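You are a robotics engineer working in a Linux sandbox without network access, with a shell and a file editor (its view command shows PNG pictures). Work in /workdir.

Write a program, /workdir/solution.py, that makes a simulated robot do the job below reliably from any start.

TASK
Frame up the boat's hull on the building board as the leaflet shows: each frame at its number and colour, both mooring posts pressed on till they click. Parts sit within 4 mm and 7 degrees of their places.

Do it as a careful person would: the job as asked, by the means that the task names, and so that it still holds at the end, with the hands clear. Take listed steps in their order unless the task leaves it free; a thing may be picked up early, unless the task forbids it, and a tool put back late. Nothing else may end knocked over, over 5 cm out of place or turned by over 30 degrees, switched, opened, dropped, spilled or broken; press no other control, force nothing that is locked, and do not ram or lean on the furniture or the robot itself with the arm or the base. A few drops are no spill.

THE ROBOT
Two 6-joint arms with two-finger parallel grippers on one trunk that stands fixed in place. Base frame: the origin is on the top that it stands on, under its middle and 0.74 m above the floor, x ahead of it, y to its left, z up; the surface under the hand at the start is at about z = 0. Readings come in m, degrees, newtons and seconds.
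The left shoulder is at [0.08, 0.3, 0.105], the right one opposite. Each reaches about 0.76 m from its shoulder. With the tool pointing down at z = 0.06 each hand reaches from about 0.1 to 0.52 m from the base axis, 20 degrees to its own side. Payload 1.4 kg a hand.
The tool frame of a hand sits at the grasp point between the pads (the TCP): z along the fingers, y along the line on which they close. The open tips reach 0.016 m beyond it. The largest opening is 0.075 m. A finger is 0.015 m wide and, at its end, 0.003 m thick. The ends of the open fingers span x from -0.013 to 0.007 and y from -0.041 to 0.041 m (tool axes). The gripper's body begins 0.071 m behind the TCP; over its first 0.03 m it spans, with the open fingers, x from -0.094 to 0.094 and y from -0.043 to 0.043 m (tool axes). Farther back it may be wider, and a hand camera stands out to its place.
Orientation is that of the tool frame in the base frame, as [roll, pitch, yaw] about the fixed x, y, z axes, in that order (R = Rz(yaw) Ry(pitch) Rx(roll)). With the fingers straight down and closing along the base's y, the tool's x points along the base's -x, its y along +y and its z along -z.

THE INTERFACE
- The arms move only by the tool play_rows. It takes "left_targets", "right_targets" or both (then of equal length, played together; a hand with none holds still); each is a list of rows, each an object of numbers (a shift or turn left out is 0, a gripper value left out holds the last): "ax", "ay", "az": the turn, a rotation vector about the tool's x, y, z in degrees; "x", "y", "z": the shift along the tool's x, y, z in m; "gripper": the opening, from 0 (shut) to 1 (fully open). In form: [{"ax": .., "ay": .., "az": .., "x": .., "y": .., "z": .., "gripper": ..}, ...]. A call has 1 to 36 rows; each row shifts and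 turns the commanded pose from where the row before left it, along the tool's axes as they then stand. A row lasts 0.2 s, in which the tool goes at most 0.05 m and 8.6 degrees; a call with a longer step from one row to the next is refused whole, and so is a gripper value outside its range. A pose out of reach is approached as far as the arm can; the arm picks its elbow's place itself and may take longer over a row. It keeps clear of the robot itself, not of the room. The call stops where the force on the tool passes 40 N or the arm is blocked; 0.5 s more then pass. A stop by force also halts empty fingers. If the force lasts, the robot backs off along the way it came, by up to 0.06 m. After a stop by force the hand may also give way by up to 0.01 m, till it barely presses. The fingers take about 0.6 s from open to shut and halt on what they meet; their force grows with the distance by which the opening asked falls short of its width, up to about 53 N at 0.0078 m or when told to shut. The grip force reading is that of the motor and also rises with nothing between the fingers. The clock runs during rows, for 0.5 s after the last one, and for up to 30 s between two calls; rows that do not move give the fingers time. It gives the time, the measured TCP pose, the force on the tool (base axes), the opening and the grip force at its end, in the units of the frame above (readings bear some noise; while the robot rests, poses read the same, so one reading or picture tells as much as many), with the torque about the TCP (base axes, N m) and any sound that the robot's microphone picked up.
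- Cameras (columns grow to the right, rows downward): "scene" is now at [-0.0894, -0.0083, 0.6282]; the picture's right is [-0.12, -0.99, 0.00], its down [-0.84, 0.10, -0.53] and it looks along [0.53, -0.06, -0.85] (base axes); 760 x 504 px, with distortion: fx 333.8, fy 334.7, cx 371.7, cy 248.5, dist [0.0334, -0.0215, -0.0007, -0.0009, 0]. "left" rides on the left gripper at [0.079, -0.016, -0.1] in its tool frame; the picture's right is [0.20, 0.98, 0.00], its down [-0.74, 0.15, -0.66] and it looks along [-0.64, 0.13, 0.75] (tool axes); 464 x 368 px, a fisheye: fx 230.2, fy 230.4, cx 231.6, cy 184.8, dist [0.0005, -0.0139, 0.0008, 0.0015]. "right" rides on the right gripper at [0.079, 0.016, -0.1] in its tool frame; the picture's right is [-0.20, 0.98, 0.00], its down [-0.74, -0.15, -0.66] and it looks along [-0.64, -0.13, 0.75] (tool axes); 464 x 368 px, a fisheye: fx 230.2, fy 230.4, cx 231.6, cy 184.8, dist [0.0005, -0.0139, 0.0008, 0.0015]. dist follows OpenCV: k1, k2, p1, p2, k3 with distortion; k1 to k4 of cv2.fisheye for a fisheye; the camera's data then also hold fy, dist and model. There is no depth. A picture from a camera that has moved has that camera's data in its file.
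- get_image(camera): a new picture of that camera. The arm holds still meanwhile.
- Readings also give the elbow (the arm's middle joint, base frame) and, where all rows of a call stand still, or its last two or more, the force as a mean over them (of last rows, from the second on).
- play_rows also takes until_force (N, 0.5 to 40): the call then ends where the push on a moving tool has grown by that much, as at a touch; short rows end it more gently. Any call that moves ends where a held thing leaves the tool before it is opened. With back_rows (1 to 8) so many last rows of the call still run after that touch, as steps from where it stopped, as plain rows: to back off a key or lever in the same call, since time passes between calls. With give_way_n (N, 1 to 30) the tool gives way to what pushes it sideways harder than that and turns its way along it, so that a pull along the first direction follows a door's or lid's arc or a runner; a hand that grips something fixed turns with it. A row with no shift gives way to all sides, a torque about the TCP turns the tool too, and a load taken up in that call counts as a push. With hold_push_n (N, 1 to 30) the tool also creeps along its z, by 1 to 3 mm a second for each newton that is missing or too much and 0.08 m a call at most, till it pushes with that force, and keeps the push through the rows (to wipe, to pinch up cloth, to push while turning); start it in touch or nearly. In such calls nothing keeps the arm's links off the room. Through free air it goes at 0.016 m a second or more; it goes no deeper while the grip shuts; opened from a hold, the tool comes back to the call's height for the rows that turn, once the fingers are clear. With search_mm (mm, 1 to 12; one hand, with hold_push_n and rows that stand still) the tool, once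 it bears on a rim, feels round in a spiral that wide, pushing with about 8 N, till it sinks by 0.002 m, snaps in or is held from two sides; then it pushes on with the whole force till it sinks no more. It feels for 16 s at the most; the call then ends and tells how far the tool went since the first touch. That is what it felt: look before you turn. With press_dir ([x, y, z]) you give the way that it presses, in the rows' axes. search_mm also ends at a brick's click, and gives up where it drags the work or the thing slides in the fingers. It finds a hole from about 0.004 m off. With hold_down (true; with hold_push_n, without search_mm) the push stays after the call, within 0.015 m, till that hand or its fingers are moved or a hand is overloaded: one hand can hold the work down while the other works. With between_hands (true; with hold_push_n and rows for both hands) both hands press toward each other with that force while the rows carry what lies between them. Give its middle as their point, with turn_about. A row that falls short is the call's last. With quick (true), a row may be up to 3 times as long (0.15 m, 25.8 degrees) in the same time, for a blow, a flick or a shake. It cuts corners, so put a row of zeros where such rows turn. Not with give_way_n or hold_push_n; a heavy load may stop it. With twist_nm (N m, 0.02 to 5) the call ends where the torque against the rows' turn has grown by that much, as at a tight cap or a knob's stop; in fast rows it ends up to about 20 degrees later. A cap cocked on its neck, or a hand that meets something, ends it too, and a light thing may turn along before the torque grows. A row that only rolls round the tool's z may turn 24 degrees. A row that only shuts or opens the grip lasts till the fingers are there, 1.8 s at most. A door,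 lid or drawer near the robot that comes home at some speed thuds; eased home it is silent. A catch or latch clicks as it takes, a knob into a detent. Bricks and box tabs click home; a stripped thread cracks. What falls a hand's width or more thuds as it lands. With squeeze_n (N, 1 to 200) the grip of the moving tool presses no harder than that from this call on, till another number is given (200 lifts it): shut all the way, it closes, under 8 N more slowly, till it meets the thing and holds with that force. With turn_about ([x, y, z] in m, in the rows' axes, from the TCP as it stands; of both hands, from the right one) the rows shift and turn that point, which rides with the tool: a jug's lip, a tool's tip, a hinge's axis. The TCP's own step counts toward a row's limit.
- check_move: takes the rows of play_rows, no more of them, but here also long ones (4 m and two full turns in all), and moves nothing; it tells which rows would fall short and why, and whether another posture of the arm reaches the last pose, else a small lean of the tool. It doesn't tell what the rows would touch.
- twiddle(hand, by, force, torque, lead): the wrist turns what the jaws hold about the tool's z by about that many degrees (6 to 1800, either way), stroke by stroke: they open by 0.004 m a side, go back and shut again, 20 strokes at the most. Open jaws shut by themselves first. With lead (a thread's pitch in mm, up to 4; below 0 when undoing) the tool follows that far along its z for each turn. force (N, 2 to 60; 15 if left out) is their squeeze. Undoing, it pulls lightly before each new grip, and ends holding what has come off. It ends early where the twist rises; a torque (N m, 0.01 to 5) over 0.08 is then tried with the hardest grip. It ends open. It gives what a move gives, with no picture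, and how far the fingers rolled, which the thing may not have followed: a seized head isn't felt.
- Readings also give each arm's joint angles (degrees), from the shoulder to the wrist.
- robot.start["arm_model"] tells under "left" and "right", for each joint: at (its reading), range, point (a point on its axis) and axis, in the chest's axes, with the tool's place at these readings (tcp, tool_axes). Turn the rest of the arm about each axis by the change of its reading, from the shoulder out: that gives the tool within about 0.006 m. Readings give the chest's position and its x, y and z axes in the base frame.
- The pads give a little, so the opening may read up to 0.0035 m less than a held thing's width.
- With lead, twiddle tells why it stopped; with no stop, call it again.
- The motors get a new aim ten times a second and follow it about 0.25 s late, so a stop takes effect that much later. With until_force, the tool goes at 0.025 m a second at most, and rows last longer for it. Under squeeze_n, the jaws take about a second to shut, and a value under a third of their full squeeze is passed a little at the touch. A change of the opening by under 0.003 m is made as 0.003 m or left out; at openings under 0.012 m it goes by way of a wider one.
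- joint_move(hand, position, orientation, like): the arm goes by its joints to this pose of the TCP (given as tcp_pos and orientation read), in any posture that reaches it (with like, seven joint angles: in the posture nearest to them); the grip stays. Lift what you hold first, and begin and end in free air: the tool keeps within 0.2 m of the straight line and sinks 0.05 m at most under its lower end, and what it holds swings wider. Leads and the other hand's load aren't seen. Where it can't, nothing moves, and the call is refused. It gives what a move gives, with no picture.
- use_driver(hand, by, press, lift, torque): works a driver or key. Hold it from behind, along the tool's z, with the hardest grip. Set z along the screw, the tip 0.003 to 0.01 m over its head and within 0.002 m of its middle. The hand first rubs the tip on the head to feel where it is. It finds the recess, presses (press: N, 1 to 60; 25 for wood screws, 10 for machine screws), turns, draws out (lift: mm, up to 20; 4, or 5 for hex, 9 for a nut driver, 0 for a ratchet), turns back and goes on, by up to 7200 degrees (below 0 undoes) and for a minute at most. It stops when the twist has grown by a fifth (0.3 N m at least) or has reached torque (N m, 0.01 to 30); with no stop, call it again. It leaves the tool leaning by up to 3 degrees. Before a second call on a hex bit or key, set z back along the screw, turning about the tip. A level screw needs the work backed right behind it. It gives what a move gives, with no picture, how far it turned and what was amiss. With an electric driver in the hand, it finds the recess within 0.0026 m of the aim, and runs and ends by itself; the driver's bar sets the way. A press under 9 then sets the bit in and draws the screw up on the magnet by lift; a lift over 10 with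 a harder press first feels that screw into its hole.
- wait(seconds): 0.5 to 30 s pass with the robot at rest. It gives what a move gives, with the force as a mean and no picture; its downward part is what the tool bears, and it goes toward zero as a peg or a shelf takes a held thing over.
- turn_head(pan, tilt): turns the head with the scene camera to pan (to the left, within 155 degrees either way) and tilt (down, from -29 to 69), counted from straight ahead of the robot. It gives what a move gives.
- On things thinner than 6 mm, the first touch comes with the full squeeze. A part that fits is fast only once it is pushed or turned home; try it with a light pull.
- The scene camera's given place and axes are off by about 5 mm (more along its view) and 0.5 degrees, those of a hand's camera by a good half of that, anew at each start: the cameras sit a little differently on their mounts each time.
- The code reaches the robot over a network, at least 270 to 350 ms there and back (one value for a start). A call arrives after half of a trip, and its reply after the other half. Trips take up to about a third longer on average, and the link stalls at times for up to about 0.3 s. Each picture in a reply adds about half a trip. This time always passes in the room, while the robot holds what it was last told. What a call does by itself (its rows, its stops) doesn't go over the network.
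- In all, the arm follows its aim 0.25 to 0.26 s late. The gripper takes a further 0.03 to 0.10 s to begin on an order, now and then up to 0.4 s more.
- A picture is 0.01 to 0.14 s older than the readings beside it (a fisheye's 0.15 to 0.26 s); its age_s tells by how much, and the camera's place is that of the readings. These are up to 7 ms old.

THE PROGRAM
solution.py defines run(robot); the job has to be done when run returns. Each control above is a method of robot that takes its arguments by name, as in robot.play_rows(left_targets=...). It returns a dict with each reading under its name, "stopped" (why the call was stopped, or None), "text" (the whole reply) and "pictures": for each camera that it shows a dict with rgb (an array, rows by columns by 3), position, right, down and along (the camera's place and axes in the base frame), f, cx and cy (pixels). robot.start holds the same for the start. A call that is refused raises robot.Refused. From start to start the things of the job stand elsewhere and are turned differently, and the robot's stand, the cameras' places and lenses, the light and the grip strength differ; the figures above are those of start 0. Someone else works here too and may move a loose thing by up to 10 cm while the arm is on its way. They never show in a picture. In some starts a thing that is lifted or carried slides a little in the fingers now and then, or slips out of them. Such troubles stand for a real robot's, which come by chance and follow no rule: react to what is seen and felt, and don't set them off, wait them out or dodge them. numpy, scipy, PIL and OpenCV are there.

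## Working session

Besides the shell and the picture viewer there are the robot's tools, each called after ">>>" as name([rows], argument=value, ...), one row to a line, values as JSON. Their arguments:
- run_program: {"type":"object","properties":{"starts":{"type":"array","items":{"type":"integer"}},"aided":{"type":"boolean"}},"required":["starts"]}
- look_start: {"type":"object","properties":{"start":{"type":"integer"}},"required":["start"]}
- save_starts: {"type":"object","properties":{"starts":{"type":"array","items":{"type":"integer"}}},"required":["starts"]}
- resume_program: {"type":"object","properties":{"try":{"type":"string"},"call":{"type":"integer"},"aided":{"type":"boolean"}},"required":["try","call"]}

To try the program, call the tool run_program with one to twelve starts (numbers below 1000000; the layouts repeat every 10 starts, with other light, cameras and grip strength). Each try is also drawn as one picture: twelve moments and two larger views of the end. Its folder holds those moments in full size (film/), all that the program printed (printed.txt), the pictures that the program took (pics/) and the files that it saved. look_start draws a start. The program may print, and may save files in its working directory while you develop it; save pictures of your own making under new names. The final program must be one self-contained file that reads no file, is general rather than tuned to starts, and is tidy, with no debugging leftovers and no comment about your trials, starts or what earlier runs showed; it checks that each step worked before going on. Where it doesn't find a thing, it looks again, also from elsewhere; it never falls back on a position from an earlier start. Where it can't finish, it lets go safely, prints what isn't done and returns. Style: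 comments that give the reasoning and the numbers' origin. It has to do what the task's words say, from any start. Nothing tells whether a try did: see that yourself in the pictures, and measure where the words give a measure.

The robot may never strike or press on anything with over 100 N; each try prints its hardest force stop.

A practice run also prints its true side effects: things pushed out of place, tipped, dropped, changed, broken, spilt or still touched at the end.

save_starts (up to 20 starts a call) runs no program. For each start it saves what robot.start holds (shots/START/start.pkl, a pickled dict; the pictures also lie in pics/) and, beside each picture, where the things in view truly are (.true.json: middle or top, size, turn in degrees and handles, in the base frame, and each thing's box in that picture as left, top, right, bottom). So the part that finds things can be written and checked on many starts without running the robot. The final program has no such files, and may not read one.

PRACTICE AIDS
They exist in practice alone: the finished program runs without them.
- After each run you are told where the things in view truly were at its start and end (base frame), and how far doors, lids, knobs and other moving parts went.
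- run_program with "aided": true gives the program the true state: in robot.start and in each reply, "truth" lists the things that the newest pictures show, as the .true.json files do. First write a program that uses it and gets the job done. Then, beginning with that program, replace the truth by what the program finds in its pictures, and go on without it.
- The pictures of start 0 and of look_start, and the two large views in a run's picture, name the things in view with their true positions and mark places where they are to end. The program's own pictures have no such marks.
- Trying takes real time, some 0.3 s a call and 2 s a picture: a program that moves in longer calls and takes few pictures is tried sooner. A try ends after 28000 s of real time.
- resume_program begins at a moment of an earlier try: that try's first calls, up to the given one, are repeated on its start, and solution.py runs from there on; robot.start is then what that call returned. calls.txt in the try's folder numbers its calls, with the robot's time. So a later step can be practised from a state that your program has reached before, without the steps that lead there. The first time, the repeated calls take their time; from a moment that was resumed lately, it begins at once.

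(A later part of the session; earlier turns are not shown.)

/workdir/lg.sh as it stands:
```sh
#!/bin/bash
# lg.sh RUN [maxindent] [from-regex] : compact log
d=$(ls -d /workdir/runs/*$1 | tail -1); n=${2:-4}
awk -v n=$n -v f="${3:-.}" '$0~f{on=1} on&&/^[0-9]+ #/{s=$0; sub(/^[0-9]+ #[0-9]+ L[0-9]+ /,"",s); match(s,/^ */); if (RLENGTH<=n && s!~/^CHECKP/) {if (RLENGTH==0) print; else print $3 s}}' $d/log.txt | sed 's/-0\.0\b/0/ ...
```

```bash
cd /workdir && cat src/h_plan.py src/i_job.py
```

```text
# ---------------------------------------------------------------- parts and grips

PITCHES = np.arange(-15.0, 61.0, 5.0)


class Grips:
    """The ways to hold a kind of part: tool poses in the part's frame, each with a price.

    The pads are to meet it at height `level`, below its `top` there, and no finger may reach below `floor`."""

    def __init__(self, places, headings, top, level, floor, widths):
        self.top, rows = top, []
        for (x, y, price), (heading, width), pitch in itertools.product(places, zip(headings, itertools.cycle(widths)), PITCHES):
            rise = 5.6 * abs(np.sin(pitch * DEG))  # half the tip's width
            ahead = (level - floor - rise) * np.tan(pitch * DEG) * 0.6
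            tip = pose(x, y, floor + rise, az=heading) @ pose(ahead) @ pointing(0, pitch)
            rows.append((tip @ pose(-1.4, 0, -16), width, price + (max(pitch - 25, -pitch, 0) / 15) ** 2))
        self.poses, self.widths, self.prices = map(np.array, zip(*rows))


class Seat:
    """A place for a part, in the frame of what bears it (None for the table).

    The part is clear of its neighbours `rise` above the place.  On the way down it can
    catch at the `gates`: each is a height, the x to pass it at, and how far to sway in x and y."""

    def __init__(self, bearer, local, rise, gates=()):
        self.bearer, self.local, self.rise, self.gates = bearer, local, rise, gates

    def world(self):
        return self.local if self.bearer is None else self.bearer.world() @ self.local


class Part(Node):
    """A loose part; it looks the same after a turn by `period` (1 for a round one)."""

    def __init__(self, name, shape, grips, paint, period, home):
        super().__init__(np.eye(4), on_table(1, 1), None, shape)
        self.name, self.grips, self.paint, self.period, self.home = name, grips, paint, period, home
        self.ways = np.array([pose(az=yaw) for yaw in range(0, 360, max(period, 30))])
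        self.seat, self.done = None, False

    def rest_in(self, seat, doubt):
        self.seat, self.parent = seat, seat.bearer
        self.expect(seat.local, doubt)

    def error(self, seat):
        """The step from the seat to where the part is, the nearest way round."""
        step = min((step_of(inv(seat.world()) @ self.world() @ way) for way in self.ways), key=lambda step: abs(step[5]))
        return step * [1, 1, 1, 1, 1, self.period > 1]


def make_parts(board):
    """The parts in the leaflet's order, each with its home."""
    keel = Part("keel", keel_shape(), Grips([(x, 0, (x / 50) ** 2) for x in range(-120, 121, 40)], (0, 180), 40, 28, 16, [6]),
                "ply", 360, Seat(board, pose(z=BOARD_TOP), 55, [(22, 12, 0, 4), (9, -3, 3, 0)]))
    parts = [keel]
    grips = Grips([(0, y, (y / 10) ** 2) for y in (-14, -7, 0, 7, 14)], (90, 270), 60, 48, 38, [4])
    for k, x in enumerate(STATIONS):
        parts.append(Part(f"frame {k + 1}", frame_shape(k), grips, "ply", 180, Seat(keel, pose(x, 0, 6), 70, [(34, 0, 3, 4), (20, 0, 4, 0), (14, 0, 0, 4)])))
    grips = Grips([(x, 0, (x / 5) ** 2) for x in (-3, 0, 3)], (0, 180), 32, 20, 14, [36])
    for name, paint, x in (("servo bed", "navy", -40), ("motor bed", "copper", 0), ("ballast saddle", "lead", 40)):
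        parts.append(Part(name, bed_shape(paint), grips, paint, 180, Seat(keel, pose(x, 0, 30), 48, [(36, 0, 4, 0), (10, 0, 0, 4)])))
    grips = Grips([(x, 0, (x / 70) ** 2) for x in (-120, -80, 80, 120)], (0, 180), 10, 5, -2, [8])
    for name, y in (("far stringer", NOTCH_Y), ("near stringer", -NOTCH_Y)):
        parts.append(Part(name, stringer_shape(), grips, "cedar", 180, Seat(keel, pose(0, y, 56), 25, [(10, 0, 3, 4)])))
    for name, end in (("afterdeck", -1), ("foredeck", 1)):
        grips = Grips([(-end * 44.8, 0, 0)], (0, 90, 180, 270), 16, 11, 5.5, [26, 27.6])
        parts.append(Part(name, deck_shape(end), grips, "deck", 360, Seat(keel, pose(end * PEG_X, 0, SHEER), 30, [(15, 0, 0, 4), (4, 0, 4, 3)])))
    grips = Grips([(0, 0, 0)], range(0, 360, 30), 21, 13, 5, [16.8])
    for name, end in (("stern post", -1), ("bow post", 1)):
        parts.append(Part(name, post_shape(), grips, "brass", 1, Seat(keel, pose(end * PEG_X, 0, 70), 25, [(11, 0, 4, 4)])))
    return parts


OPEN_GAP, RELEASE_GAP = 5.0, 2.5  # between each finger and the part, before taking it and after letting go
LOOK_HEIGHT = 40.0


def strain(room, arm, part, places, rise, gap, chosen=None):
    """For each of the part's poses and each grip, the price of the hand's lack of room there.

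    8 mm of room are plenty; near a joint's limit, a degree counts as a millimetre."""
    tools = places[:, None] @ part.grips.poses
    heights = np.array([0, 12, max(rise, LOOK_HEIGHT)])
    joints = np.stack([arm.joints_for(pose(z=height) @ tools) for height in heights])
    ease = np.minimum(leeway(joints).min(0) - 2, 8.0)
    stretched = ((40 - joints[1, ..., 2]).clip(0) / 12) ** 2  # a nearly straight elbow is hard to steer
    if chosen is not None:
        ease[:, ~chosen] = 0
    for width in set(part.grips.widths):
        some = (ease > 0) & (part.grips.widths == width)
        if some.any():
            gaps = room.clearance(arm, joints[:, some].reshape(-1, 6), width + 2 * gap, without=[part], floor=-2, enough=8)
            ease[some] = np.minimum(ease[some], gaps.reshape(len(heights), -1).min(0))
    return np.where(ease > 0, (8 - ease) ** 2 / 8 + 3 / (ease + 0.2).clip(0.2) + stretched, np.inf)


def plan(room, arms, part, stops):
    """The arm, grip, seat and way round for the part's next move.

    That is its home where one grip serves both ends, else one of the `stops()` on the way."""
    def puts(seat, chosen):
        return [strain(room, arm, part, seat.world() @ part.ways, seat.rise, RELEASE_GAP, mask) for arm, mask in zip(arms, chosen)]

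    def best(starts, ends):
        prices = np.array([start + end + part.grips.prices for start, end in zip(starts, ends)])
        return prices.min(), *np.unravel_index(prices.argmin(), prices.shape)

    takes = [strain(room, arm, part, part.world()[None], part.seat.rise, OPEN_GAP) for arm in arms]
    homes = puts(part.home, [None, None])
    moves = [(*best(takes, homes), part.home)]
    if moves[0][0] > STOP_PRICE + 4:
        for stop in stops():
            there = [strain(room, arm, part, stop.world()[None], stop.rise, OPEN_GAP, np.isfinite(home).any(0))
                     for arm, home in zip(arms, homes)]
            onward = best(there, homes)[0]
            if np.isfinite(onward):
                price, *move = best(takes, puts(stop, [np.isfinite(take[0]) for take in takes]))
                moves.append((price + onward + STOP_PRICE, *move, stop))
    price, arm, way, grip, seat = min(moves, key=lambda move: move[0])
    return (arms[arm], grip, seat, part.ways[way], price) if np.isfinite(price) else None


STOP_PRICE = 10.0


def route(room, arm, goal, opening):
    """Joints from here to the goal, with the shoulder raising the hand over what lies between."""
    load = None
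    if arm.held:
        load = apply(inv(arm.tool.world()) @ arm.held.world(), arm.held.shape.points[::12])
    ways = np.linspace(arm.aim, goal, 3 + int(np.abs(goal - arm.aim).max() / 6))
    lifts = np.arange(0, 64, 3.0)
    grid = ways[:, None] - lifts[:, None] * np.eye(6)[1]
    # Nothing that may have been overlooked on the table is higher than 70 mm.
    gaps = room.clearance(arm, grid.reshape(-1, 6), opening, load, [arm.held], floor=70).reshape(len(ways), -1)
    wanted = np.minimum(gaps.max(1, keepdims=True) - 1, 25)
    needed = lifts[(gaps >= wanted).argmax(1)]
    needed = np.max([np.roll(np.pad(needed, 1, "edge"), shift)[1:-1] for shift in (-1, 0, 1)], 0)
    needed = np.minimum(np.maximum.accumulate(needed), np.maximum.accumulate(needed[::-1])[::-1])
    return [*(ways - needed[:, None] * np.eye(6)[1]), goal]
# ---------------------------------------------------------------- the job

class Mishap(Exception):
    """A step did not work out; the part has to be found and tried again."""


class Job:
    def __init__(self, robot):
        self.robot, self.room = robot, Room()
        self.arms = [Arm(robot, side) for side in ("left", "right")]
        self.board = Node(np.eye(4), shape=board_shape())
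        self.stand = Node(np.eye(4), shape=stand_shape())
        self.racks = [Node(np.eye(4), shape=rack_shape()) for _ in range(2)]
        self.slots = [Seat(rack, pose(k * RACK_PITCH, 0, 10), 66) for rack in self.racks for k in range(4)]
        self.parts = make_parts(self.board)
        self.keel, self.frames, self.stringers = self.parts[0], self.parts[1:9], self.parts[12:14]
        self.steps = [self.parts[first:last] for first, last in ((0, 1), (1, 9), (9, 12), (12, 14), (14, 16), (16, 18))]

    # ---- getting about

    def park(self, arm, posture=PARKED):
        """Fold the arm and swing it aside; only there does it stretch out, if at all."""
        parked, posture = (joints * [arm.sign, 1, 1, 1, 1, 1] for joints in (PARKED, posture))
        path = []
        if arm.aim[0] * arm.sign < PARKED[0] - 5:
            path = route(self.room, arm, np.append(np.clip(arm.aim[0], -50, 50), PARKED[1:]), arm.opening) + [parked]
        if path or np.abs(arm.aim - posture).max() > 3:
            arm.play(arm.paced(path + [posture], 48))

    def travel(self, arm, goal, opening=None):
        """Go by a safe way to a true tool pose."""
        for other in self.arms:
            if other is not arm:
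                self.park(other)
        arm.fix, arm.fresh, arm.lag, arm.glides = np.eye(4), True, np.zeros(6), 0
        arm.note(arm.reply)
        joints = arm.joints_for(goal)
        if arm.aim[0] * arm.sign > PARKED[0] - 5:
            self.park(arm)
            arm.play(arm.paced([np.append(arm.sign * 50, PARKED[1:])], 48))
        path = route(self.room, arm, joints, max(arm.opening, opening or 0))
        if not arm.play(arm.paced(path, 32 if arm.held else 42, 1), opening):
            raise Mishap(f"the {arm.side} arm was stopped on its way ({arm.reply['stopped']})")

    # ---- the overview

    def overview(self, pan=0):
        for arm in self.arms:
            self.park(arm, OUT_OF_SIGHT)
        self.robot.turn_head(pan=pan, tilt=52)
        picture = self.robot.get_image(camera="scene")["pictures"]["scene"]
        return Search(View(picture, Node(camera_pose(picture))))

    def survey(self):
        """Find the board, the stand and the racks with all that is in them."""
        search = self.overview()
        score = search.locate(self.board, [self.board], "white")
        search.claim([self.board])
        self.keel.rest_in(Seat(self.stand, pose(-8.5, 0, 8), 24), on_table(1.5, 0.3))
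        for stringer, (x, y) in zip(self.stringers, ((2.9, -39), (-3.1, -79))):
            stringer.rest_in(Seat(self.stand, pose(x, y, 18), 15), on_table(2, 0.7))
        bodies = [self.stand, self.keel] + self.stringers
        scores = [score, search.locate(self.stand, bodies, "wood", count=4)]
        search.claim(bodies)
        blank = Shape(self.frames[1].shape.solids[:1])
        for rack in self.racks:
            bodies = [rack] + [Node(slot.local, None, rack, blank) for slot in self.slots[:4]]
            scores.append(search.locate(rack, bodies, "wood", 180, 4))
            search.claim(bodies)
        # Which frame is in which slot shows in the coloured patch at its top.
        patch = np.stack(np.meshgrid([-1.0, 1], [-6, -2, 2, 6], [55, 59]), -1).reshape(-1, 3)
        seen = np.array([search.colour_at(apply(slot.world(), patch)) for slot in self.slots])
        misfit = seen - PAINT_LOG[[PAINT_INDEX[colour] for colour in COLOURS]][:, None]
        misfit = (hue_of(misfit) ** 2).sum(-1) + 0.5 * misfit.mean(-1) ** 2
        for frame, slot in zip(self.frames, linear_sum_assignment(misfit)[1]):
            frame.rest_in(self.slots[slot], [0.4, 1.5, 0.1, 0.5, 2, 0.5])
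        self.room.bodies = [self.board, self.stand, *self.racks, self.keel, *self.frames, *self.stringers]
        log("survey", np.round(scores, 2), linear_sum_assignment(misfit)[1] , step_of(self.board.local))
        self.find_loose(Search(search.view))

    def find_loose(self, search):
        """Find the parts that lie on the bare table, and map what else is there."""
        loose = [part for part in self.parts if part.seat is None or part.seat.bearer is None]
        self.room.bodies = [body for body in self.room.bodies if body not in loose]
        search.claim(self.room.bodies)
        for part in sorted(loose, key=lambda part: -np.ptp(part.shape.corners, axis=0).max()):
            part.parent = part.seat = None
            score = search.locate(part, [part], part.paint, part.period, 6)
            log("found", part.name, round(score, 2), step_of(part.local)[[0, 1, 5]])
            if score > 0.55:
                part.rest_in(Seat(None, part.local, 15), on_table(2, 3))
                search.claim([part])
                self.room.bodies.append(part)
        self.room.set_clutter(search.clutter())

    # ---- close looks

    def look(self, arm, targets, loose):
        """Fit the tool's pose and those of the `loose` nodes to a new picture of the hand's camera."""
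        view = arm.picture()
        return fit([view], targets, self.room.bodies + arm.fingers, [arm.tool] + loose)

    def boat(self):
        return [body for body in self.room.bodies if self.board in body.chain()]

    def calibrate(self, arm):
        """Learn where the camera sits from the fingers, and the joints' offsets from the board."""
        for k, (x, heading, pitch) in enumerate(((-40, 0, 35), (-110, 25, 25), (0, -55, 30))):
            tool = self.board.world() @ pose(arm.sign * x, -25, 110 - 10 * k, az=90) @ pointing(arm.sign * heading, pitch)
            tool = max((shifted(tool, [-back, 0, 0]) for back in range(0, 90, 10)),
                       key=lambda tool: min(leeway(arm.joints_for(tool)), 8))
            self.travel(arm, tool, (75, 45, 20)[k])
            view = arm.picture()
            bodies = self.room.bodies + arm.shells
            if k == 0:
                fit([view], arm.shells, bodies, [arm.camera])
            result = fit([view], [self.board], self.room.bodies + arm.fingers, [arm.tool], tries=8)
            result = fit([view], [self.board] + arm.shells, bodies, [arm.tool, arm.camera], 5)
            log("calibrate", arm.side, result.support(self.board), result.support(*arm.shells))
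            if result.support(self.board)[0] > 0.6:
                arm.learn(result)
                arm.camera.expect(arm.camera.local, result.spread(arm.camera) + np.diag([0.1] * 3 + [0.001] * 3))
            log("   ", arm.error, step_of(inv(arm.mount) @ arm.camera.local))

    def sight(self, arm, part, first):
        """Measure a part that is about to be taken."""
        root = part.chain()[-1]
        family = [body for body in self.room.bodies if root in body.chain()]
        if root is not self.board:
            root.expect(root.local, on_table(6, 2.5 if root is not part else 5) if first else on_table(1, 1))
        result = self.look(arm, family, list(dict.fromkeys(node for node in (root, part) if node is not self.board)))
        share, count = result.support(part)
        log("      sight", part.name, result.support(part), result.support(*family), step_of(inv(root.prior) @ root.local), step_of(inv(part.prior) @ part.local))
        if share < 0.5 or count < 12:
            raise Mishap(f"the {part.name} is not where it was seen")
        arm.learn(result)

    def watch(self, arm):
        """Measure the held part and, near it, the boat."""
        part = arm.held
        result = self.look(arm, self.boat() + [part], [arm.palm] + [self.keel] * self.keel.done)
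        log("      watch", result.support(part), result.support(self.board), "tool", step_of(inv(arm.tool.prior) @ arm.tool.local), "palm", step_of(arm.palm.local))
        arm.learn(result)

    # ---- handling

    def take(self, arm, part, grip):
        hold, width = part.grips.poses[grip], part.grips.widths[grip]
        self.travel(arm, pose(z=LOOK_HEIGHT) @ part.world() @ hold, width + 2 * OPEN_GAP)
        self.sight(arm, part, True)
        above = part.grips.top - apply(hold, [0, 0, 16])[2] + 8
        for _ in range(3):
            arm.glide(pose(z=above) @ part.world() @ hold)
            self.sight(arm, part, False)
            off = apply(inv(part.world()) @ arm.tool.world(), [0, 0, 10]) - apply(hold, [0, 0, 10]) - UP * above
            log("  over", off)
            if norm(off) < 1.5:
                break
        if not arm.play(arm.line(part.world() @ hold, 6), until_force=18):
            raise Mishap(f"the fingers met something on the way to the {part.name}")
        off = step_of(inv(part.world() @ hold) @ arm.tool.world())
        arm.grip(0)
        log("closed", arm.opening, "off", off)
        # The pads centre the part and square it up; the rest stays as it was seen.
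        arm.palm.expect(np.eye(4), [1.2, 0.4, 1.2, 0.8, 1.5, 0.6])
        part.parent, arm.held = arm.palm, part
        part.expect(inv(hold @ pose(off[0], 0, off[2], 0, off[4], 0)))
        rise, part.seat = part.seat.rise, None
        if not arm.play(arm.line(pose(z=rise) @ arm.tool.world(), 10)):
            raise Mishap(f"the {part.name} did not come free")

    def lower(self, arm, part, seat, tool):
        """Take the part down through its gates, swaying it under a light push where it catches."""
        for height, x, *sway in seat.gates:
            change, give = arm.springs(part.world()[:3, 3])
            ways = seat.world()[:3, :3].T  # pushes along the seat's axes that give 1 mm each in free air
            nudges = [change @ way / (way @ give @ way) for way in ways]
            there = arm.aim_for(tool(x, 0, height - 1))
            path = arm.line(tool(x, 0, height + 3), 4) if part.error(seat)[2] > height + 5 else []
            arm.play(path + [(there + (path or [arm.aim])[-1]) / 2, there, there - 3 * nudges[2], there - 5 * nudges[2]])
            log("  gate", height, part.error(seat))
            for size in (9, 12, 15, 0):
                if part.error(seat)[2] < height - 3:
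                    break
                self.watch(arm)
                if part.error(seat)[2] < height - 2:
                    break
                log("    stuck", part.error(seat), np.diag(give))
                if not size:
                    return False
                phase = np.linspace(0, 1, 37)[1:, None]
                swell = size * np.minimum(1, 8 * (1 - phase)) * np.minimum(1, 0.5 + phase)
                arm.play(there + swell * (bool(sway[0]) * np.sin(4 * np.pi * phase) * nudges[0] + bool(sway[1]) * np.sin(6 * np.pi * phase) * nudges[1])
                         - (6 + 4 * phase) * nudges[2])
                log("    swayed", part.error(seat))
        return True

    def put(self, arm, part, seat, way):
        def tool(x=0.0, y=0.0, z=0.0):
            """The tool pose that holds the part so far from its place."""
            return seat.world() @ pose(x, y, z) @ way @ inv(part.world()) @ arm.tool.world()

        height, x = seat.gates[0][:2]
        self.travel(arm, tool(x, 0, seat.rise))
        self.watch(arm)
        for _ in range(4):
            arm.glide(tool(x, 0, height + 3))
            self.watch(arm)
            off = part.error(seat) - [x, 0, height + 3, 0, 0, 0]
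            log("  hover", off)
            if norm(off[:2]) < 1.0:
                break
        if DEV.get("hook"):
            DEV["hook"](self, arm, part, seat, tool)
        if not self.lower(arm, part, seat, tool):
            raise Mishap(f"the {part.name} does not go in")
        arm.play(arm.line(tool(0, 0, -3), 3))
        self.watch(arm)
        log("  down", part.error(seat))
        arm.play(arm.line(tool(0, 0, 0), 3))
        arm.grip(arm.opening + 2 * RELEASE_GAP + 3)
        part.rest_in(seat, [0.7, 1, 3, 1.5, 1.5, 1])
        part.expect(seat.local @ way)
        arm.held = None
        arm.play(arm.line(pose(z=35) @ arm.tool.world(), 12, 1))
        self.sight(arm, part, False)
        log("RESULT", part.name, part.error(seat))
        part.expect(seat.local @ way, [0.4, 0.4, 0.2, 0.5, 0.1, 0.15] if part is self.keel else [0.3, 0.3, 0.2, 0.3, 0.3, 1.5])
        part.done = seat is part.home

    def stops(self, part):
        """Places where a part can be set down to be taken anew."""
        if part in self.frames:
            seats = [frame.home for frame in self.frames if frame is not part]
            return [seat for seat in seats if all(frame.seat is not seat for frame in self.frames)]
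        return []

    def build(self):
        if not self.room.bodies:
            self.survey()
            for arm in self.arms:
                self.calibrate(arm)
        for group in self.steps[:DEV.get("steps", 2)]:
            while not all(part.done for part in group):
                checkpoint(self)
                moves = {part: plan(self.room, self.arms, part, lambda: self.stops(part)) for part in group if not part.done}
                moves = {part: move for part, move in moves.items() if move}
                # A part that is on its way goes on; otherwise the hardest goes first, while there is room.
                part = max(moves, key=lambda part: moves[part][4] + 100 * (part.seat.bearer is self.keel))
                arm, grip, seat, way, price = moves[part]
                log("PLAN", part.name, arm.side, "home" if seat is part.home else "stop", PITCHES[grip % len(PITCHES)], apply(part.grips.poses[grip], [0, 0, 10]), price)
                self.take(arm, part, grip)
                self.put(arm, part, seat, way)
```

```bash
cd /workdir && cat dev/harness.py dev/hook1.py dev/ck.py dev/L.py dev/Z.py dev/tape.py dev/t8.py; ls runs shots start0 start0/pics
```

```text
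# ================= development harness (not part of the final program)
import pickle, glob, os, sys, time, traceback, io
np.set_printoptions(precision=1, suppress=True, linewidth=220)
DEV = dict(calls=0, time=0.0, looks=0, tape=[], robot=None)
def fmt(a):
    if isinstance(a, tuple): return '(' + ','.join(fmt(b) for b in a) + ')'
    if isinstance(a, float): return f'{a:.2f}'
    if isinstance(a, np.ndarray) and a.ndim == 1 and a.dtype.kind == 'f': return '[' + ' '.join(f'{x:.1f}' if abs(a).max() > 1 else f'{x:.2f}' for x in a) + ']'
    return str(a)
def log(*a):
    with open('log.txt', 'a') as f: f.write(f"{DEV['time']:.0f} #{DEV['calls']} L{DEV['looks']} " + ' '.join(fmt(b) for b in a) + '\n')
class Tap:
    def __init__(self, robot):
        DEV['robot'] = robot; self.start = robot.start; self.Refused = robot.Refused
    def __reduce__(self): return (str, ('tap',))
    def __getattr__(self, name):
        def call(**kw):
            r = getattr(DEV['robot'], name)(**kw); DEV['calls'] += 1; DEV['time'] = r.get('time') or DEV['time']
            with open('tape.pkl', 'ab') as f: pickle.dump((name, kw, dict(r)), f)
            extra = [l for l in r['text'].split('\n') if not l.startswith(('left_', 'right_', 'chest', 'head', 'time')) and 'joints allow' not in l and l.strip()] if name != 'get_image' else []
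            if extra and (r.get('stopped') or len(extra) > 1 or len(extra[0]) > 45): log('  TEXT', extra)
            return r
        return call
class Pk(pickle.Pickler):
    def persistent_id(self, o):
        if isinstance(o, type) and globals().get(o.__name__) is o and o.__module__ == Job.__module__: return o.__name__
class Un(pickle.Unpickler):
    def persistent_load(self, n): return globals()[n]
def ckname(r): return 'ck_%.1f_%s.pkl' % (r['time'], '_'.join('%d' % round(x * 1e4) for x in list(r['left_tcp_pos']) + list(r['right_tcp_pos'])))
def checkpoint(job):
    r = DEV['robot'].play_rows(left_targets=[{}]); DEV['calls'] += 1
    with open('tape.pkl', 'ab') as f: pickle.dump(('checkpoint', {}, dict(r)), f)
    for a in job.arms: a.reply = {k: v for k, v in a.reply.items() if k != 'pictures'}
    with open(ckname(r), 'wb') as f: Pk(f).dump((job, DEV['calls'], DEV['looks']))
    log('CHECKPOINT call', DEV['calls'], 'cpu', time.process_time())
_fit = fit
def fit(views, targets, bodies, free, reach=None, tries=3):
    DEV['depth'] = DEV.get('depth', 0) + 1
    try: res = _fit(views, targets, bodies, free, reach, tries)
    finally: DEV['depth'] -= 1
    if views[0].fisheye and not DEV['depth']:
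        DEV['looks'] += 1; sc = 2; e = res.sets[0]; moved = e.linearise([])[0]
        im = cv2.resize((255 * (views[0].rgb[..., ::-1] / 255) ** 0.75).astype(np.uint8), None, fx=sc, fy=sc, interpolation=cv2.INTER_CUBIC)
        for p, q in zip(e.pixel + moved[:, None] * e.normal, res.agreed):
            cv2.circle(im, tuple(np.round(((p + 0.5) * sc - 0.5) * 16).astype(int)), 14, (0, 255, 0) if q > 0.15 else (0, 0, 255), -1, cv2.LINE_AA, 4)
        cv2.putText(im, 'L%d' % DEV['looks'], (5, 25), 0, 0.8, (0, 255, 255), 2)
        os.makedirs('L', exist_ok=True); cv2.imwrite('L/%d.jpg' % DEV['looks'], im, [cv2.IMWRITE_JPEG_QUALITY, 85])
    return res
def run(robot):
    cv2.setNumThreads(1)
    tap = Tap(robot)
    with open('tape.pkl', 'ab') as f: pickle.dump(('start', {}, dict(robot.start)), f)
    if robot.start['time'] > 1:
        job, DEV['calls'], DEV['looks'] = Un(open(glob.glob('/workdir/runs/*/' + ckname(robot.start))[0], 'rb')).load()
        job.robot = tap
        for a in job.arms: a.robot = tap
        if 'refresh' in globals(): refresh(job)
    else: job = Job(tap)
    try: job.build()
    except Exception as e:
        log('CRASH', traceback.format_exc()); print('CRASH', repr(e))
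def hook(job, arm, part, seat, tool):
    if part not in DEV['which'](job): return
    h, x0 = seat.gates[0][:2]
    for dx, dy in DEV['offs']:
        t = lambda x=0., y=0., z=0.: tool(x + dx, y + dy, z)
        arm.glide(t(x0, 0, h + 3)); job.watch(arm)
        log('TRIAL', dx, dy, part.error(seat))
        ok = job.lower(arm, part, seat, t); log(' OUT', ok)
        arm.play(arm.line(tool(x0 / 2, 0, seat.gates[-1][0] + 4), 4)); arm.play(arm.line(tool(x0, 0, h + 8), 5))
    arm.glide(tool(x0, 0, h + 3))
    if part is not job.keel: raise SystemError('enough')
DEV['hook'] = hook
DEV['which'] = lambda job: [job.keel] + job.frames
DEV['offs'] = [(0, 3), (0, -3), (3, 0), (-3, 3), (0, 4.5), (3, -4)]
# load checkpoints / replay looks offline
from tape import *
exec(open('/workdir/src/i_job.py').read())
class Un(pickle.Unpickler):
    def persistent_load(self, n): return globals()[n]
def cks(run):
    d=glob.glob('/workdir/runs/*'+run)[-1]
    return sorted(glob.glob(d+'/ck_*.pkl'),key=lambda f:float(os.path.basename(f).split('_')[1]))
def job_of(f): return Un(open(f,'rb')).load()[0]
def viewof(job,arm,pic):
    j=solve(inv(arm.foot)@camera_pose(pic)@inv(arm.mount))
    tool=Node(arm.true_pose(j),[3,3,3,1,1,1]);return View(pic,Node(arm.camera.local,None,tool)),tool
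import sys,cv2,glob
sys.path.insert(0,'/workdir/dev')
from mont import mont
d=glob.glob('/workdir/runs/*'+sys.argv[1])[-1];cols=int(sys.argv[2])
ims=[cv2.imread(f'{d}/L/{k}.jpg')[:600] for k in sys.argv[3:]]
mont(ims,cols,'/workdir/tmp/a.png',min(1,1600/cols/928))
import sys,cv2,glob
sys.path.insert(0,'/workdir/dev')
from mont import mont
# Z.py RUN cols x0,y0,x1,y1 scale n...
d=glob.glob('/workdir/runs/*'+sys.argv[1])[-1];cols=int(sys.argv[2]);x0,y0,x1,y1=map(int,sys.argv[3].split(','));sc=float(sys.argv[4])
ims=[cv2.putText(cv2.resize(cv2.imread(f'{d}/L/{k}.jpg')[y0:y1,x0:x1],None,fx=sc,fy=sc,interpolation=cv2.INTER_CUBIC),k,(5,22),0,0.8,(0,255,255),2) for k in sys.argv[5:]]
mont(ims,cols,'/workdir/tmp/a.png',1)
from dv import *
def tape(run):
    d=glob.glob('/workdir/runs/*'+run)[-1];out=[]
    with open(d+'/tape.pkl','rb') as f:
        while True:
            try: out.append(pickle.load(f))
            except EOFError: return out
def joints(T,h):
    foot=pose(60,300 if h=='left' else -300);C=toolpose(T[0][2],h);out=[]
    for i,(n,kw,r) in enumerate(T):
        if n=='get_image':
            if kw['camera']==h: out.append((i,'pic',None,solve(inv(foot)@campose(r['pictures'][h])@inv(inv(toolpose(T[0][2],h))@campose(T[0][2]['pictures'][h]))),None))
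            continue
        if h+'_targets' not in kw: continue
        for row in kw[h+'_targets']: C=C@pose(*[row.get(k,0)*s for k,s in zip(('x','y','z','ax','ay','az'),(1e3,1e3,1e3,1,1,1))])
        R=toolpose(r,h);out.append((i,len(kw[h+'_targets']),solve(inv(foot)@C),solve(inv(foot)@R),R[:3,3]-C[:3,3],r[h+'_force']))
        if r['stopped']: C=R
    return out
if __name__=='__main__':
    last=None
    for o in joints(tape(sys.argv[1]),sys.argv[2]):
        if int(sys.argv[3])<=o[0]<=int(sys.argv[4]):
            if o[1]=='pic': print('     pic moved',o[3]-last[3]) if abs(o[3]-last[3]).max()>0.12 else 0
            else: print(o[0],o[1],o[2].round(0),'dcmd',o[2]-last[2],'lag',o[3]-o[2],o[4].round(1),o[5])
        if o[1]!='pic': last=o
from tape import *
exec(open('t7.py').read().split('for h in')[0].split('from tape import *')[1])
run,h,a,b=sys.argv[1],sys.argv[2],int(sys.argv[3]),int(sys.argv[4])
T=tape(run)
for o in joints(T,h):
    if o[1]=='pic' or not a<=o[0]<=b: continue
    r=T[o[0]][2];w=np.concatenate([r[h+'_force'],r[h+'_wrist_torque']])
    print(o[0],o[1],'aim',o[2].round(1),'lag',(o[3]-o[2]).round(1),'tau',(jac(o[3]).T@w).round(1),'F',w[:3],'d',o[4].round(1))
runs:
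002_start8
003_start4
004_start4
005_start14
006_start14
007_start14
008_start14
008_start23
009_start14
010_start14
010_start23
011_start0
011_start1
011_start2
011_start3
011_start4
011_start5
011_start6
011_start7
011_start8
011_start9
012_start14
013_start14
014_start14
015_start12
015_start14
016_start12
016_start14
017_start12
017_start14
018_start12
018_start14

shots:
0
1
10
11
12
13
14
15
16
17
18
19
2
3
4
5
6
7
8
9

start0:
pics

start0/pics:
000_left.json
000_left.png
000_right.json
000_right.png
000_scene.json
000_scene.png
```

View /workdir/start0/pics/000_scene.png

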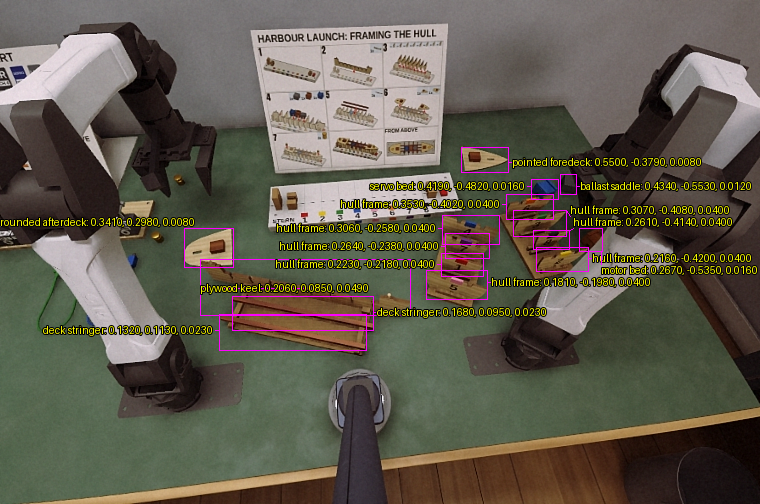

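```bash
cd /workdir && ./lg.sh 018_start14 6 "PLAN" | head -120; ls runs/018_start14 | head -30
```

```text
58 #22 L14 PLAN keel right home 35.00 [-1.4 0 24.9] 1.21
L15 sight keel (0.87,189) (0.94,490) [-2.8 0.5 0 0 0 -0.1] [0.09 -0.00 -0.00 -0.00 0.00 -0.06]
L16 sight keel (0.92,173) (0.96,488) [-0.08 -0.98 0.00 0.00 -0.00 -0.06] [-0.24 -0.09 -0.00 -0.00 0.00 -0.04]
L16 over [3.8 4.1 -4.3]
L17 sight keel (0.91,191) (0.95,497) [0.08 -0.15 0.00 0.00 -0.00 -0.04] [-0.14 -0.05 -0.00 -0.00 0.00 -0.04]
L17 over [0.4 1.1 -0.2]
73 #30 L17 closed 5.30 off [0.05 -0.12 -0.72 0.05 -0.06 0.08]
L18 watch (0.97,180) (1.00,201) tool [1.3 -1.1 -1.3 0.2 0 0.1] palm [-0.41 -0.37 0.33 0.23 -0.10 -0.05]
L19 watch (0.94,180) (0.99,197) tool [2.2 -1.1 -0.7 0 0 0] palm [-0.32 -0.38 0.34 0.23 -0.02 0.01]
L19 hover [4.0 2.1 -1.8 -0.1 -0.2 -0.2]
L20 watch (0.91,181) (1.00,201) tool [-0.21 -0.54 -0.53 0.06 -0.06 0.07] palm [-0.11 -0.42 0.38 -0.29 0.15 0.55]
L20 hover [1.9 0.8 0 -0.9 -0.4 -0.2]
L21 watch (0.93,180) (1.00,202) tool [0.54 0.15 0.42 -0.10 0.06 0.08] palm [-0.32 -0.22 0.31 -0.33 -0.04 0.40]
L21 hover [1.8 -0.2 -3.8 -0.1 -0.1 0]
L22 watch (0.94,181) (0.99,199) tool [-0.31 -0.23 -0.30 0.02 -0.02 -0.00] palm [-0.23 -0.27 0.35 -0.46 0.02 0.57]
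L22 hover [0.75 -0.15 -0.62 -0.39 -0.30 -0.09]
L23 watch (0.94,174) (1.00,201) tool [-0.22 0.25 -0.06 -0.09 -0.03 -0.00] palm [-0.34 -0.35 0.46 0.35 -0.03 -0.01]
95 #43 L23 TRIAL 0 3 [12.7 4.2 25.2 1.0 0 0.4]
L23 gate 22 [11.2 6.9 22.1 0.9 0.2 -0.2]
L24 watch (0.97,175) (1.00,204) tool [-1.2 -0.2 -0.4 0 -0.1 -0.1] palm [-0.27 -0.36 0.49 0.31 0.16 0.02]
L24 stuck [11.4 7.5 22.4 1.0 -0.1 -0.1] [2.3 2.6 2.4]
L24 swayed [8.5 8.0 22.4 0.9 0.4 -0.4]
L25 watch (0.94,181) (0.99,209) tool [-0.22 -0.31 -0.59 0.03 -0.06 0.03] palm [-0.51 -0.33 0.34 0.15 0.42 -0.14]
L25 stuck [9.6 8.9 22.5 0.9 0 -0.1] [2.3 2.6 2.4]
L25 swayed [8.7 10.8 22.9 1.7 0.4 0.1]
L26 watch (0.95,182) (0.99,209) tool [-0.32 0.05 0.02 -0.04 -0.01 -0.10] palm [-0.45 -0.38 0.38 0.07 0.65 -0.26]
L26 stuck [9.2 11.4 22.5 1.7 0 0.4] [2.3 2.6 2.4]
L26 swayed [8.7 11.2 23.4 1.8 -0.1 0.1]
L27 watch (0.94,180) (0.99,213) tool [1.0 -0.8 -0.3 0.1 0 0.1] palm [-0.46 -0.35 0.30 0.19 0.49 -0.23]
L27 stuck [10.3 12.6 22.5 1.9 0 -0.1] [2.3 2.6 2.4]
L27 OUT False
L28 watch (0.92,179) (1.00,198) tool [1.2 0.7 1.2 -0.2 0.1 0.2] palm [-0.63 -0.28 0.11 0.22 0.38 -0.16]
129 #55 L28 TRIAL 0 -3 [12.6 -2.6 22.8 -0.2 0.1 -0.3]
L28 gate 22 [12.3 -1.8 19.8 0.2 -0.4 -0.5]
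L29 watch (0.97,171) (0.99,200) tool [-1.4 0.5 -0.4 0 -0.1 -0.1] palm [-0.6 -0.3 0.2 0.3 1.3 0]
L29 stuck [12.7 -1.7 20.3 0.2 -1.3 -0.6] [2.4 2.6 2.4]
L29 swayed [15.6 -1.8 14.5 0.2 -2.4 -0.7]
L29 gate 9 [-1.0 -1.4 8.6 0.7 -0.7 -0.3]
L30 watch (0.98,181) (1.00,204) tool [1.1 -0.9 -0.6 0.1 0.1 0] palm [-0.9 -0.3 0 0.1 2.5 -0.3]
L30 stuck [1.5 0 7.7 0.7 -2.1 0] [2.4 2.6 2.3]
L30 swayed [1.5 -0.3 1.9 0.4 -2.3 0]
L30 OUT True
L31 watch (0.95,179) (0.99,200) tool [0.57 0.18 0.77 -0.12 -0.02 0.11] palm [-0.5 -0.4 0.1 -0.1 1.9 0.3]
157 #65 L31 TRIAL 3 0 [15.3 0.8 22.8 -0.5 0.4 -0.4]
L31 gate 22 [15.8 -0.5 18.0 -0.1 -0.2 -0.2]
L31 gate 9 [1.6 0.2 7.1 0.2 -0.4 -0.3]
L32 watch (0.97,180) (1.00,206) tool [-1.6 0.5 0 -0.1 0 -0.1] palm [-0.7 -0.3 0.1 0.2 1.7 -0.1]
L32 stuck [0.8 0.2 7.4 0.7 -0.3 0] [2.4 2.6 2.4]
L32 swayed [-0.3 -0.3 1.4 0.4 -0.5 0.1]
L32 OUT True
L33 watch (0.95,183) (1.00,204) tool [1.3 -0.6 0.3 0 0.1 0.1] palm [-0.7 -0.4 0.2 0.2 1.2 -0.2]
176 #73 L33 TRIAL -3 3 [10.4 4.9 23.6 0.5 0.4 0.2]
L33 gate 22 [8.3 4.3 21.7 0.3 0 -0.3]
L34 watch (0.98,183) (1.00,206) tool [-0.9 0.2 -1.1 0 -0.1 0] palm [-0.7 -0.3 0.1 0.2 1.1 -0.2]
L34 stuck [8.7 4.8 22.6 0.3 0 -0.2] [2.4 2.6 2.5]
L34 swayed [6.1 7.3 22.6 0.9 0.6 -0.1]
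L35 watch (0.96,181) (1.00,209) tool [-0.59 -0.49 -0.31 0.09 -0.07 -0.07] palm [-0.7 -0.4 0.1 0.1 1.7 -0.2]
L35 stuck [6.8 8.3 22.5 1.0 0 0] [2.4 2.6 2.5]
L35 swayed [5.3 8.9 23.5 1.4 0.2 -0.2]
L36 watch (0.96,181) (0.99,209) tool [0.20 0.03 0.37 -0.04 0.03 -0.05] palm [-0.7 -0.4 0.1 0.1 1.7 -0.3]
L36 stuck [5.9 9.7 22.5 1.4 0 0] [2.4 2.6 2.5]
L36 swayed [5.7 10.3 23.2 1.6 0 0]
L37 watch (0.96,181) (1.00,216) tool [0.23 -0.22 -0.04 0.01 -0.01 0.08] palm [-0.8 -0.4 0 0.1 1.6 -0.3]
L37 stuck [6.4 11.1 22.6 1.6 0 0] [2.4 2.6 2.5]
L37 OUT False
L38 watch (0.94,175) (1.00,202) tool [1.3 0.3 0.9 -0.1 0.1 0.2] palm [-0.8 -0.3 0 0.3 2.0 -0.1]
210 #85 L38 TRIAL 0 4.50 [11.8 3.2 24.3 -0.3 -0.6 -0.1]
L38 gate 22 [11.6 4.8 21.5 0 0.1 -0.3]
L39 watch (0.97,172) (1.00,199) tool [-2.3 1.1 -0.3 -0.1 -0.1 -0.2] palm [-0.8 -0.3 0 0.3 2.1 0]
L39 stuck [10.5 4.2 22.6 0.1 0 -0.1] [2.4 2.6 2.4]
L39 swayed [8.7 7.4 22.4 0.7 0.5 -0.2]
L40 watch (0.97,178) (0.99,207) tool [-0.66 -0.50 -0.05 0.10 -0.07 -0.09] palm [-0.9 -0.4 0 0.1 2.5 -0.1]
L40 stuck [9.1 8.2 22.5 0.7 0 0] [2.4 2.6 2.4]
L40 swayed [6.3 8.1 23.2 0.8 0.2 0.1]
L41 watch (0.97,179) (1.00,206) tool [1.1 -0.8 -0.6 0.1 0 0.2] palm [-1.0 -0.4 -0.1 0.1 2.7 -0.2]
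L41 stuck [8.1 9.3 22.4 0.9 -0.1 0.2] [2.4 2.6 2.4]
L41 swayed [8.9 11.7 23.0 1.4 0.1 0.2]
L42 watch (0.96,177) (0.99,148) tool [-0.57 0.49 0.09 -0.08 0.04 -0.16] palm [-0.9 -0.4 -0.1 0.1 2.6 -0.2]
L42 stuck [8.9 11.9 22.5 1.5 -0.1 0.4] [2.4 2.6 2.4]
L42 OUT False
L43 watch (0.94,176) (1.00,190) tool [2.3 -0.2 0.8 -0.1 0.1 0.3] palm [-1.1 -0.3 -0.1 0.2 3.2 -0.1]
245 #97 L43 TRIAL 3 -4 [15.2 -4.5 22.9 -0.6 -0.2 0.1]
L43 gate 22 [14.7 -4.9 21.6 0.1 0 -0.1]
L44 watch (0.98,177) (1.00,195) tool [-1.2 -0.2 -1.1 0.1 -0.1 -0.1] palm [-1.1 -0.3 -0.1 0.2 3.2 -0.2]
L44 stuck [15.1 -4.2 22.6 0.3 0 0] [2.4 2.5 2.4]
L44 swayed [19.2 0.5 15.3 0.9 -1.5 -0.4]
L44 gate 9 [2.9 -0.3 7.9 1.2 -0.8 -0.2]
L45 watch (0.96,178) (0.99,206) tool [1.1 -0.5 0 0 0.2 0] palm [-1.1 -0.4 -0.1 0 3.3 -0.4]
L45 OUT True
L45 gate 22 [14.1 -0.9 19.0 -0.1 -0.8 -0.2]
L46 watch (0.96,173) (0.99,198) tool [-0.20 0.55 0.33 -0.10 -0.02 0.10] palm [-1.4 -0.3 -0.3 0.2 4.2 -0.2]
L46 gate 9 [0.2 -0.4 6.8 -0.1 -0.8 -0.3]
L47 watch (0.98,177) (1.00,203) tool [0.15 -0.36 -0.41 0.05 0.05 -0.03] palm [-1.4 -0.4 -0.2 0 5.0 -0.3]
L48 watch (0.94,180) (0.99,206) tool [-0.93 0.82 0.65 -0.18 -0.03 -0.11] palm [-1.4 -0.4 -0.3 -0.1 4.3 -0.2]
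L48 down [0.98 0.57 0.53 0.45 -0.03 0.04]
L49 sight keel (0.99,134) (0.99,347) [0.00 0.00 0.00 0.00 0.00 0.00] [0.02 0.20 0.08 -0.53 -0.18 0.01]
276 #115 L49 RESULT keel [0.02 0.20 0.08 -0.53 -0.18 0.01]
276 #116 L49 PLAN frame 2 right stop 35.00 [0 -7.6 46.9] 15.30
L50 sight frame 2 (0.91,111) (0.92,581) [0.9 -7.1 0 0 0 0.8] [-0.03 0.62 0.00 -0.07 0.05 -0.26]
L51 sight frame 2 (0.97,122) (0.93,616) [0.07 0.91 -0.00 -0.00 -0.00 0.33] [0.11 0.65 0.01 -0.06 -0.05 -0.23]
L51 over [0.99 -0.75 -0.75]
292 #122 L51 closed 3.40 off [-0.39 -0.61 0.50 0.29 -0.06 0.20]
L52 watch (0.98,106) (0.99,214) tool [2.1 2.0 -0.1 0 0.1 0] palm [-0.33 -0.28 -0.52 0.28 0.41 -0.07]
L53 watch (0.96,106) (0.99,187) tool [0.3 -1.7 1.8 0.2 0.1 0] palm [-0.23 -0.29 -0.77 0.19 0.31 -0.01]
L53 hover [2.4 0.2 -1.5 -0.3 0.1 0]
L54 watch (0.96,103) (0.99,181) tool [0.10 0.15 -0.10 -0.05 0.04 -0.04] palm [-0.60 -0.37 -0.80 0.30 -0.20 -0.06]
L54 hover [0.6 1.7 -0.4 0.9 0 0.1]
L55 watch (0.97,103) (1.00,287) tool [-0.45 -0.23 -0.35 -0.00 -0.05 0.06] palm [-0.41 -0.30 -0.84 0.15 -0.27 -0.05]
L55 hover [-0.7 0 2.0 0.4 0.3 -0.2]
L56 watch (0.96,106) (0.99,273) tool [-0.00 0.16 0.08 0.02 -0.06 0.01] palm [-0.83 -0.27 -0.68 0.20 -0.44 -0.21]
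312 #133 L56 TRIAL 0 3 [0.3 3.7 37.7 0.1 -0.1 0.3]
L56 gate 34 [0.6 1.8 28.9 -0.3 -0.3 -0.1]
L56 gate 20 [1.0 0.4 12.7 -0.4 -0.4 -0.2]
L56 gate 14 [1.6 0.6 7.4 -0.4 -0.4 -0.2]
L56 OUT True
L57 watch (0.98,105) (0.99,207) tool [0.32 -0.01 0.27 0.02 0.08 -0.08] palm [-0.48 -0.35 -0.85 0.20 -0.42 -0.03]
323 #140 L57 TRIAL 0 -3 [0.7 -4.4 34.9 0 0 -0.2]
L57 gate 34 [1.2 -3.4 30.1 0 -0.1 -0.4]
L57 gate 20 [1.6 -3.9 14.7 -0.1 -0.2 -0.4]
L57 gate 14 [1.3 -3.8 13.1 0.2 0 -0.4]
L
calls.txt
ck_277.8_-525_5396_1904_4963_52_863.pkl
ck_60.0_-524_5394_1906_4724_-20_929.pkl
film
film.png
log.txt
pics
printed.txt
solution.py
tape.pkl
```

```bash
cd /workdir && grep -h " lag " runs/017_start12/log.txt | cut -c1-120 | head -40; grep -l -i "dither\|shake\|decay" dev/*.py; head -30 dev/e8.py dev/e9.py | cut -c1-200
```

```text
81 #27 L15        lag [0.13 0.31 0.21 0.81 0.73 0.43] [-0.67 0.53 0.21]
84 #29 L16        lag [0.1 0.3 0.4 1.0 0.9 0.4] [-0.41 0.13 0.25]
98 #36 L18        lag [0.08 -0.11 -0.28 0.58 0.81 0.59] [-0.69 0.95 -0.04]
102 #38 L19        lag [0.05 -0.07 -0.19 0.78 0.75 0.65] [-0.82 0.04 0.03]
105 #40 L20        lag [0.0 0.1 -0.1 1.1 0.9 0.4] [-0.9 0.6 -1.7]
109 #42 L21        lag [0.0 -0.5 -1.3 -0.0 0.8 0.5] [0.00 -0.27 0.01]
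140 #59 L25        lag [-0.01 0.22 0.33 0.68 0.30 0.57] [0.1 -1.2 0.5]
144 #61 L26        lag [-0.07 -0.10 0.56 0.99 0.49 0.21] [-0.02 0.23 -0.10]
159 #68 L28        lag [-0.2 0.8 1.0 1.4 0.5 0.5] [1.2 -2.3 -2.1]
162 #70 L29        lag [-0.23 0.45 0.42 0.96 0.67 0.67] [-0.35 -0.22 -0.47]
dev/e4.py
==> dev/e8.py <==
import pickle
def run(robot):
    h='right';arm=Arm(robot,h);D=[]
    v=int(round(robot.start['left_tcp_pos'][0]*1e4))
    def rec(tag): D.append((tag,arm.reply['time'],arm.aim.copy(),arm.joints.copy(),arm.reply[h+'_force'],arm.reply[h+'_wrist_torque']))
    def anchor(T):
        arm.note(robot.joint_move(hand=h,position=list(T[:3,3]/1e3),orientation=list(Rotation.from_matrix(T[:3,:3]).as_euler('xyz',degrees=True))));arm.aim=arm.joints_for(T)
    rng=np.random.default_rng(1)
    for T in (shifted(pointing(0,28),[470,-60,150.]),):
        anchor(T);q=arm.aim.copy();rec('anchor')
        for k in range(6):
            arm.play([arm.joints_for(T@pose(*rng.normal(size=6)*[12,12,8,3,3,3]))],20);arm.play([q],6);rec('move')
            for j in range(5): arm.note(robot.wait(seconds=0.5 if j<4 else 5));rec('wait')
        for j in range(6):
            for d in (0.3,0.3,0.3,0.3,0.3,-0.3,-0.3,-0.3,-0.3,-0.3,-0.3,-0.3,-0.3,0.3,0.3,0.3):
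                arm.play([arm.aim+np.eye(6)[j]*d],20,3);rec('step%d'%j)
    pickle.dump(D,open('d.pkl','wb'))

==> dev/e9.py <==
import pickle
def run(robot):
    h='right';arm=Arm(robot,h);D=[]
    def anchor(T):
        arm.note(robot.joint_move(hand=h,position=list(T[:3,3]/1e3),orientation=list(Rotation.from_matrix(T[:3,:3]).as_euler('xyz',degrees=True))));arm.aim=arm.joints_for(T)
    def rows(poses,rest=0):
        C=arm.true_pose(arm.aim);R=[]
        for P in poses: R.append(dict(zip(("x", "y", "z", "ax", "ay", "az"), map(float, step_of(inv(C)@P) * [1e-3, 1e-3, 1e-3, 1, 1, 1]))));C=P
        arm.note(robot.play_rows(right_targets=R+[{}]*rest));arm.aim=arm.joints_for(C)
    rng=np.random.default_rng(1)
    for p,T in enumerate((shifted(pointing(0,28),[470,-60,150.]),shifted(pointing(70,20),[430,-60,140.]))):
        anchor(T)
        for S in range(6):
            for k in range(10):
                G=T@pose(*rng.normal(size=6)*[1.2,1.2,1,.25,.25,.25])
                if S==0: rows([G])
                if S==1: rows([G],5)
                if S==2: rows([pose(z=z)@G for z in(5,10,10,7,4,2,0)])
                if S==3: rows([G@pose(ax=a*np.sin(i*np.pi/2),ay=a*np.cos(i*np.pi/2),az=a*np.sin(i*np.pi/2)) for i,a in enumerate(np.linspace(2,0,13))])
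                if S==4: rows([arm.true_pose(arm.joints_for(G)+a*np.array([.6,-1.2,1,1.8,1.8,1.8])) for a in(.7,1,1,.75,.5,.3,.15,0)])
                if S==5: rows([G@pose(ax=a*(-1)**i,ay=a*(-1)**i,az=a*(-1)**i) for i,a in enumerate(np.linspace(2,0,11))])
                o=[arm.joints.copy()]
                for j in range(2): arm.note(robot.wait(seconds=0.5));o.append(arm.joints.copy())
                D.append((p,S,arm.aim.copy(),o))
        pickle.dump(D,open('d.pkl','wb'))
```

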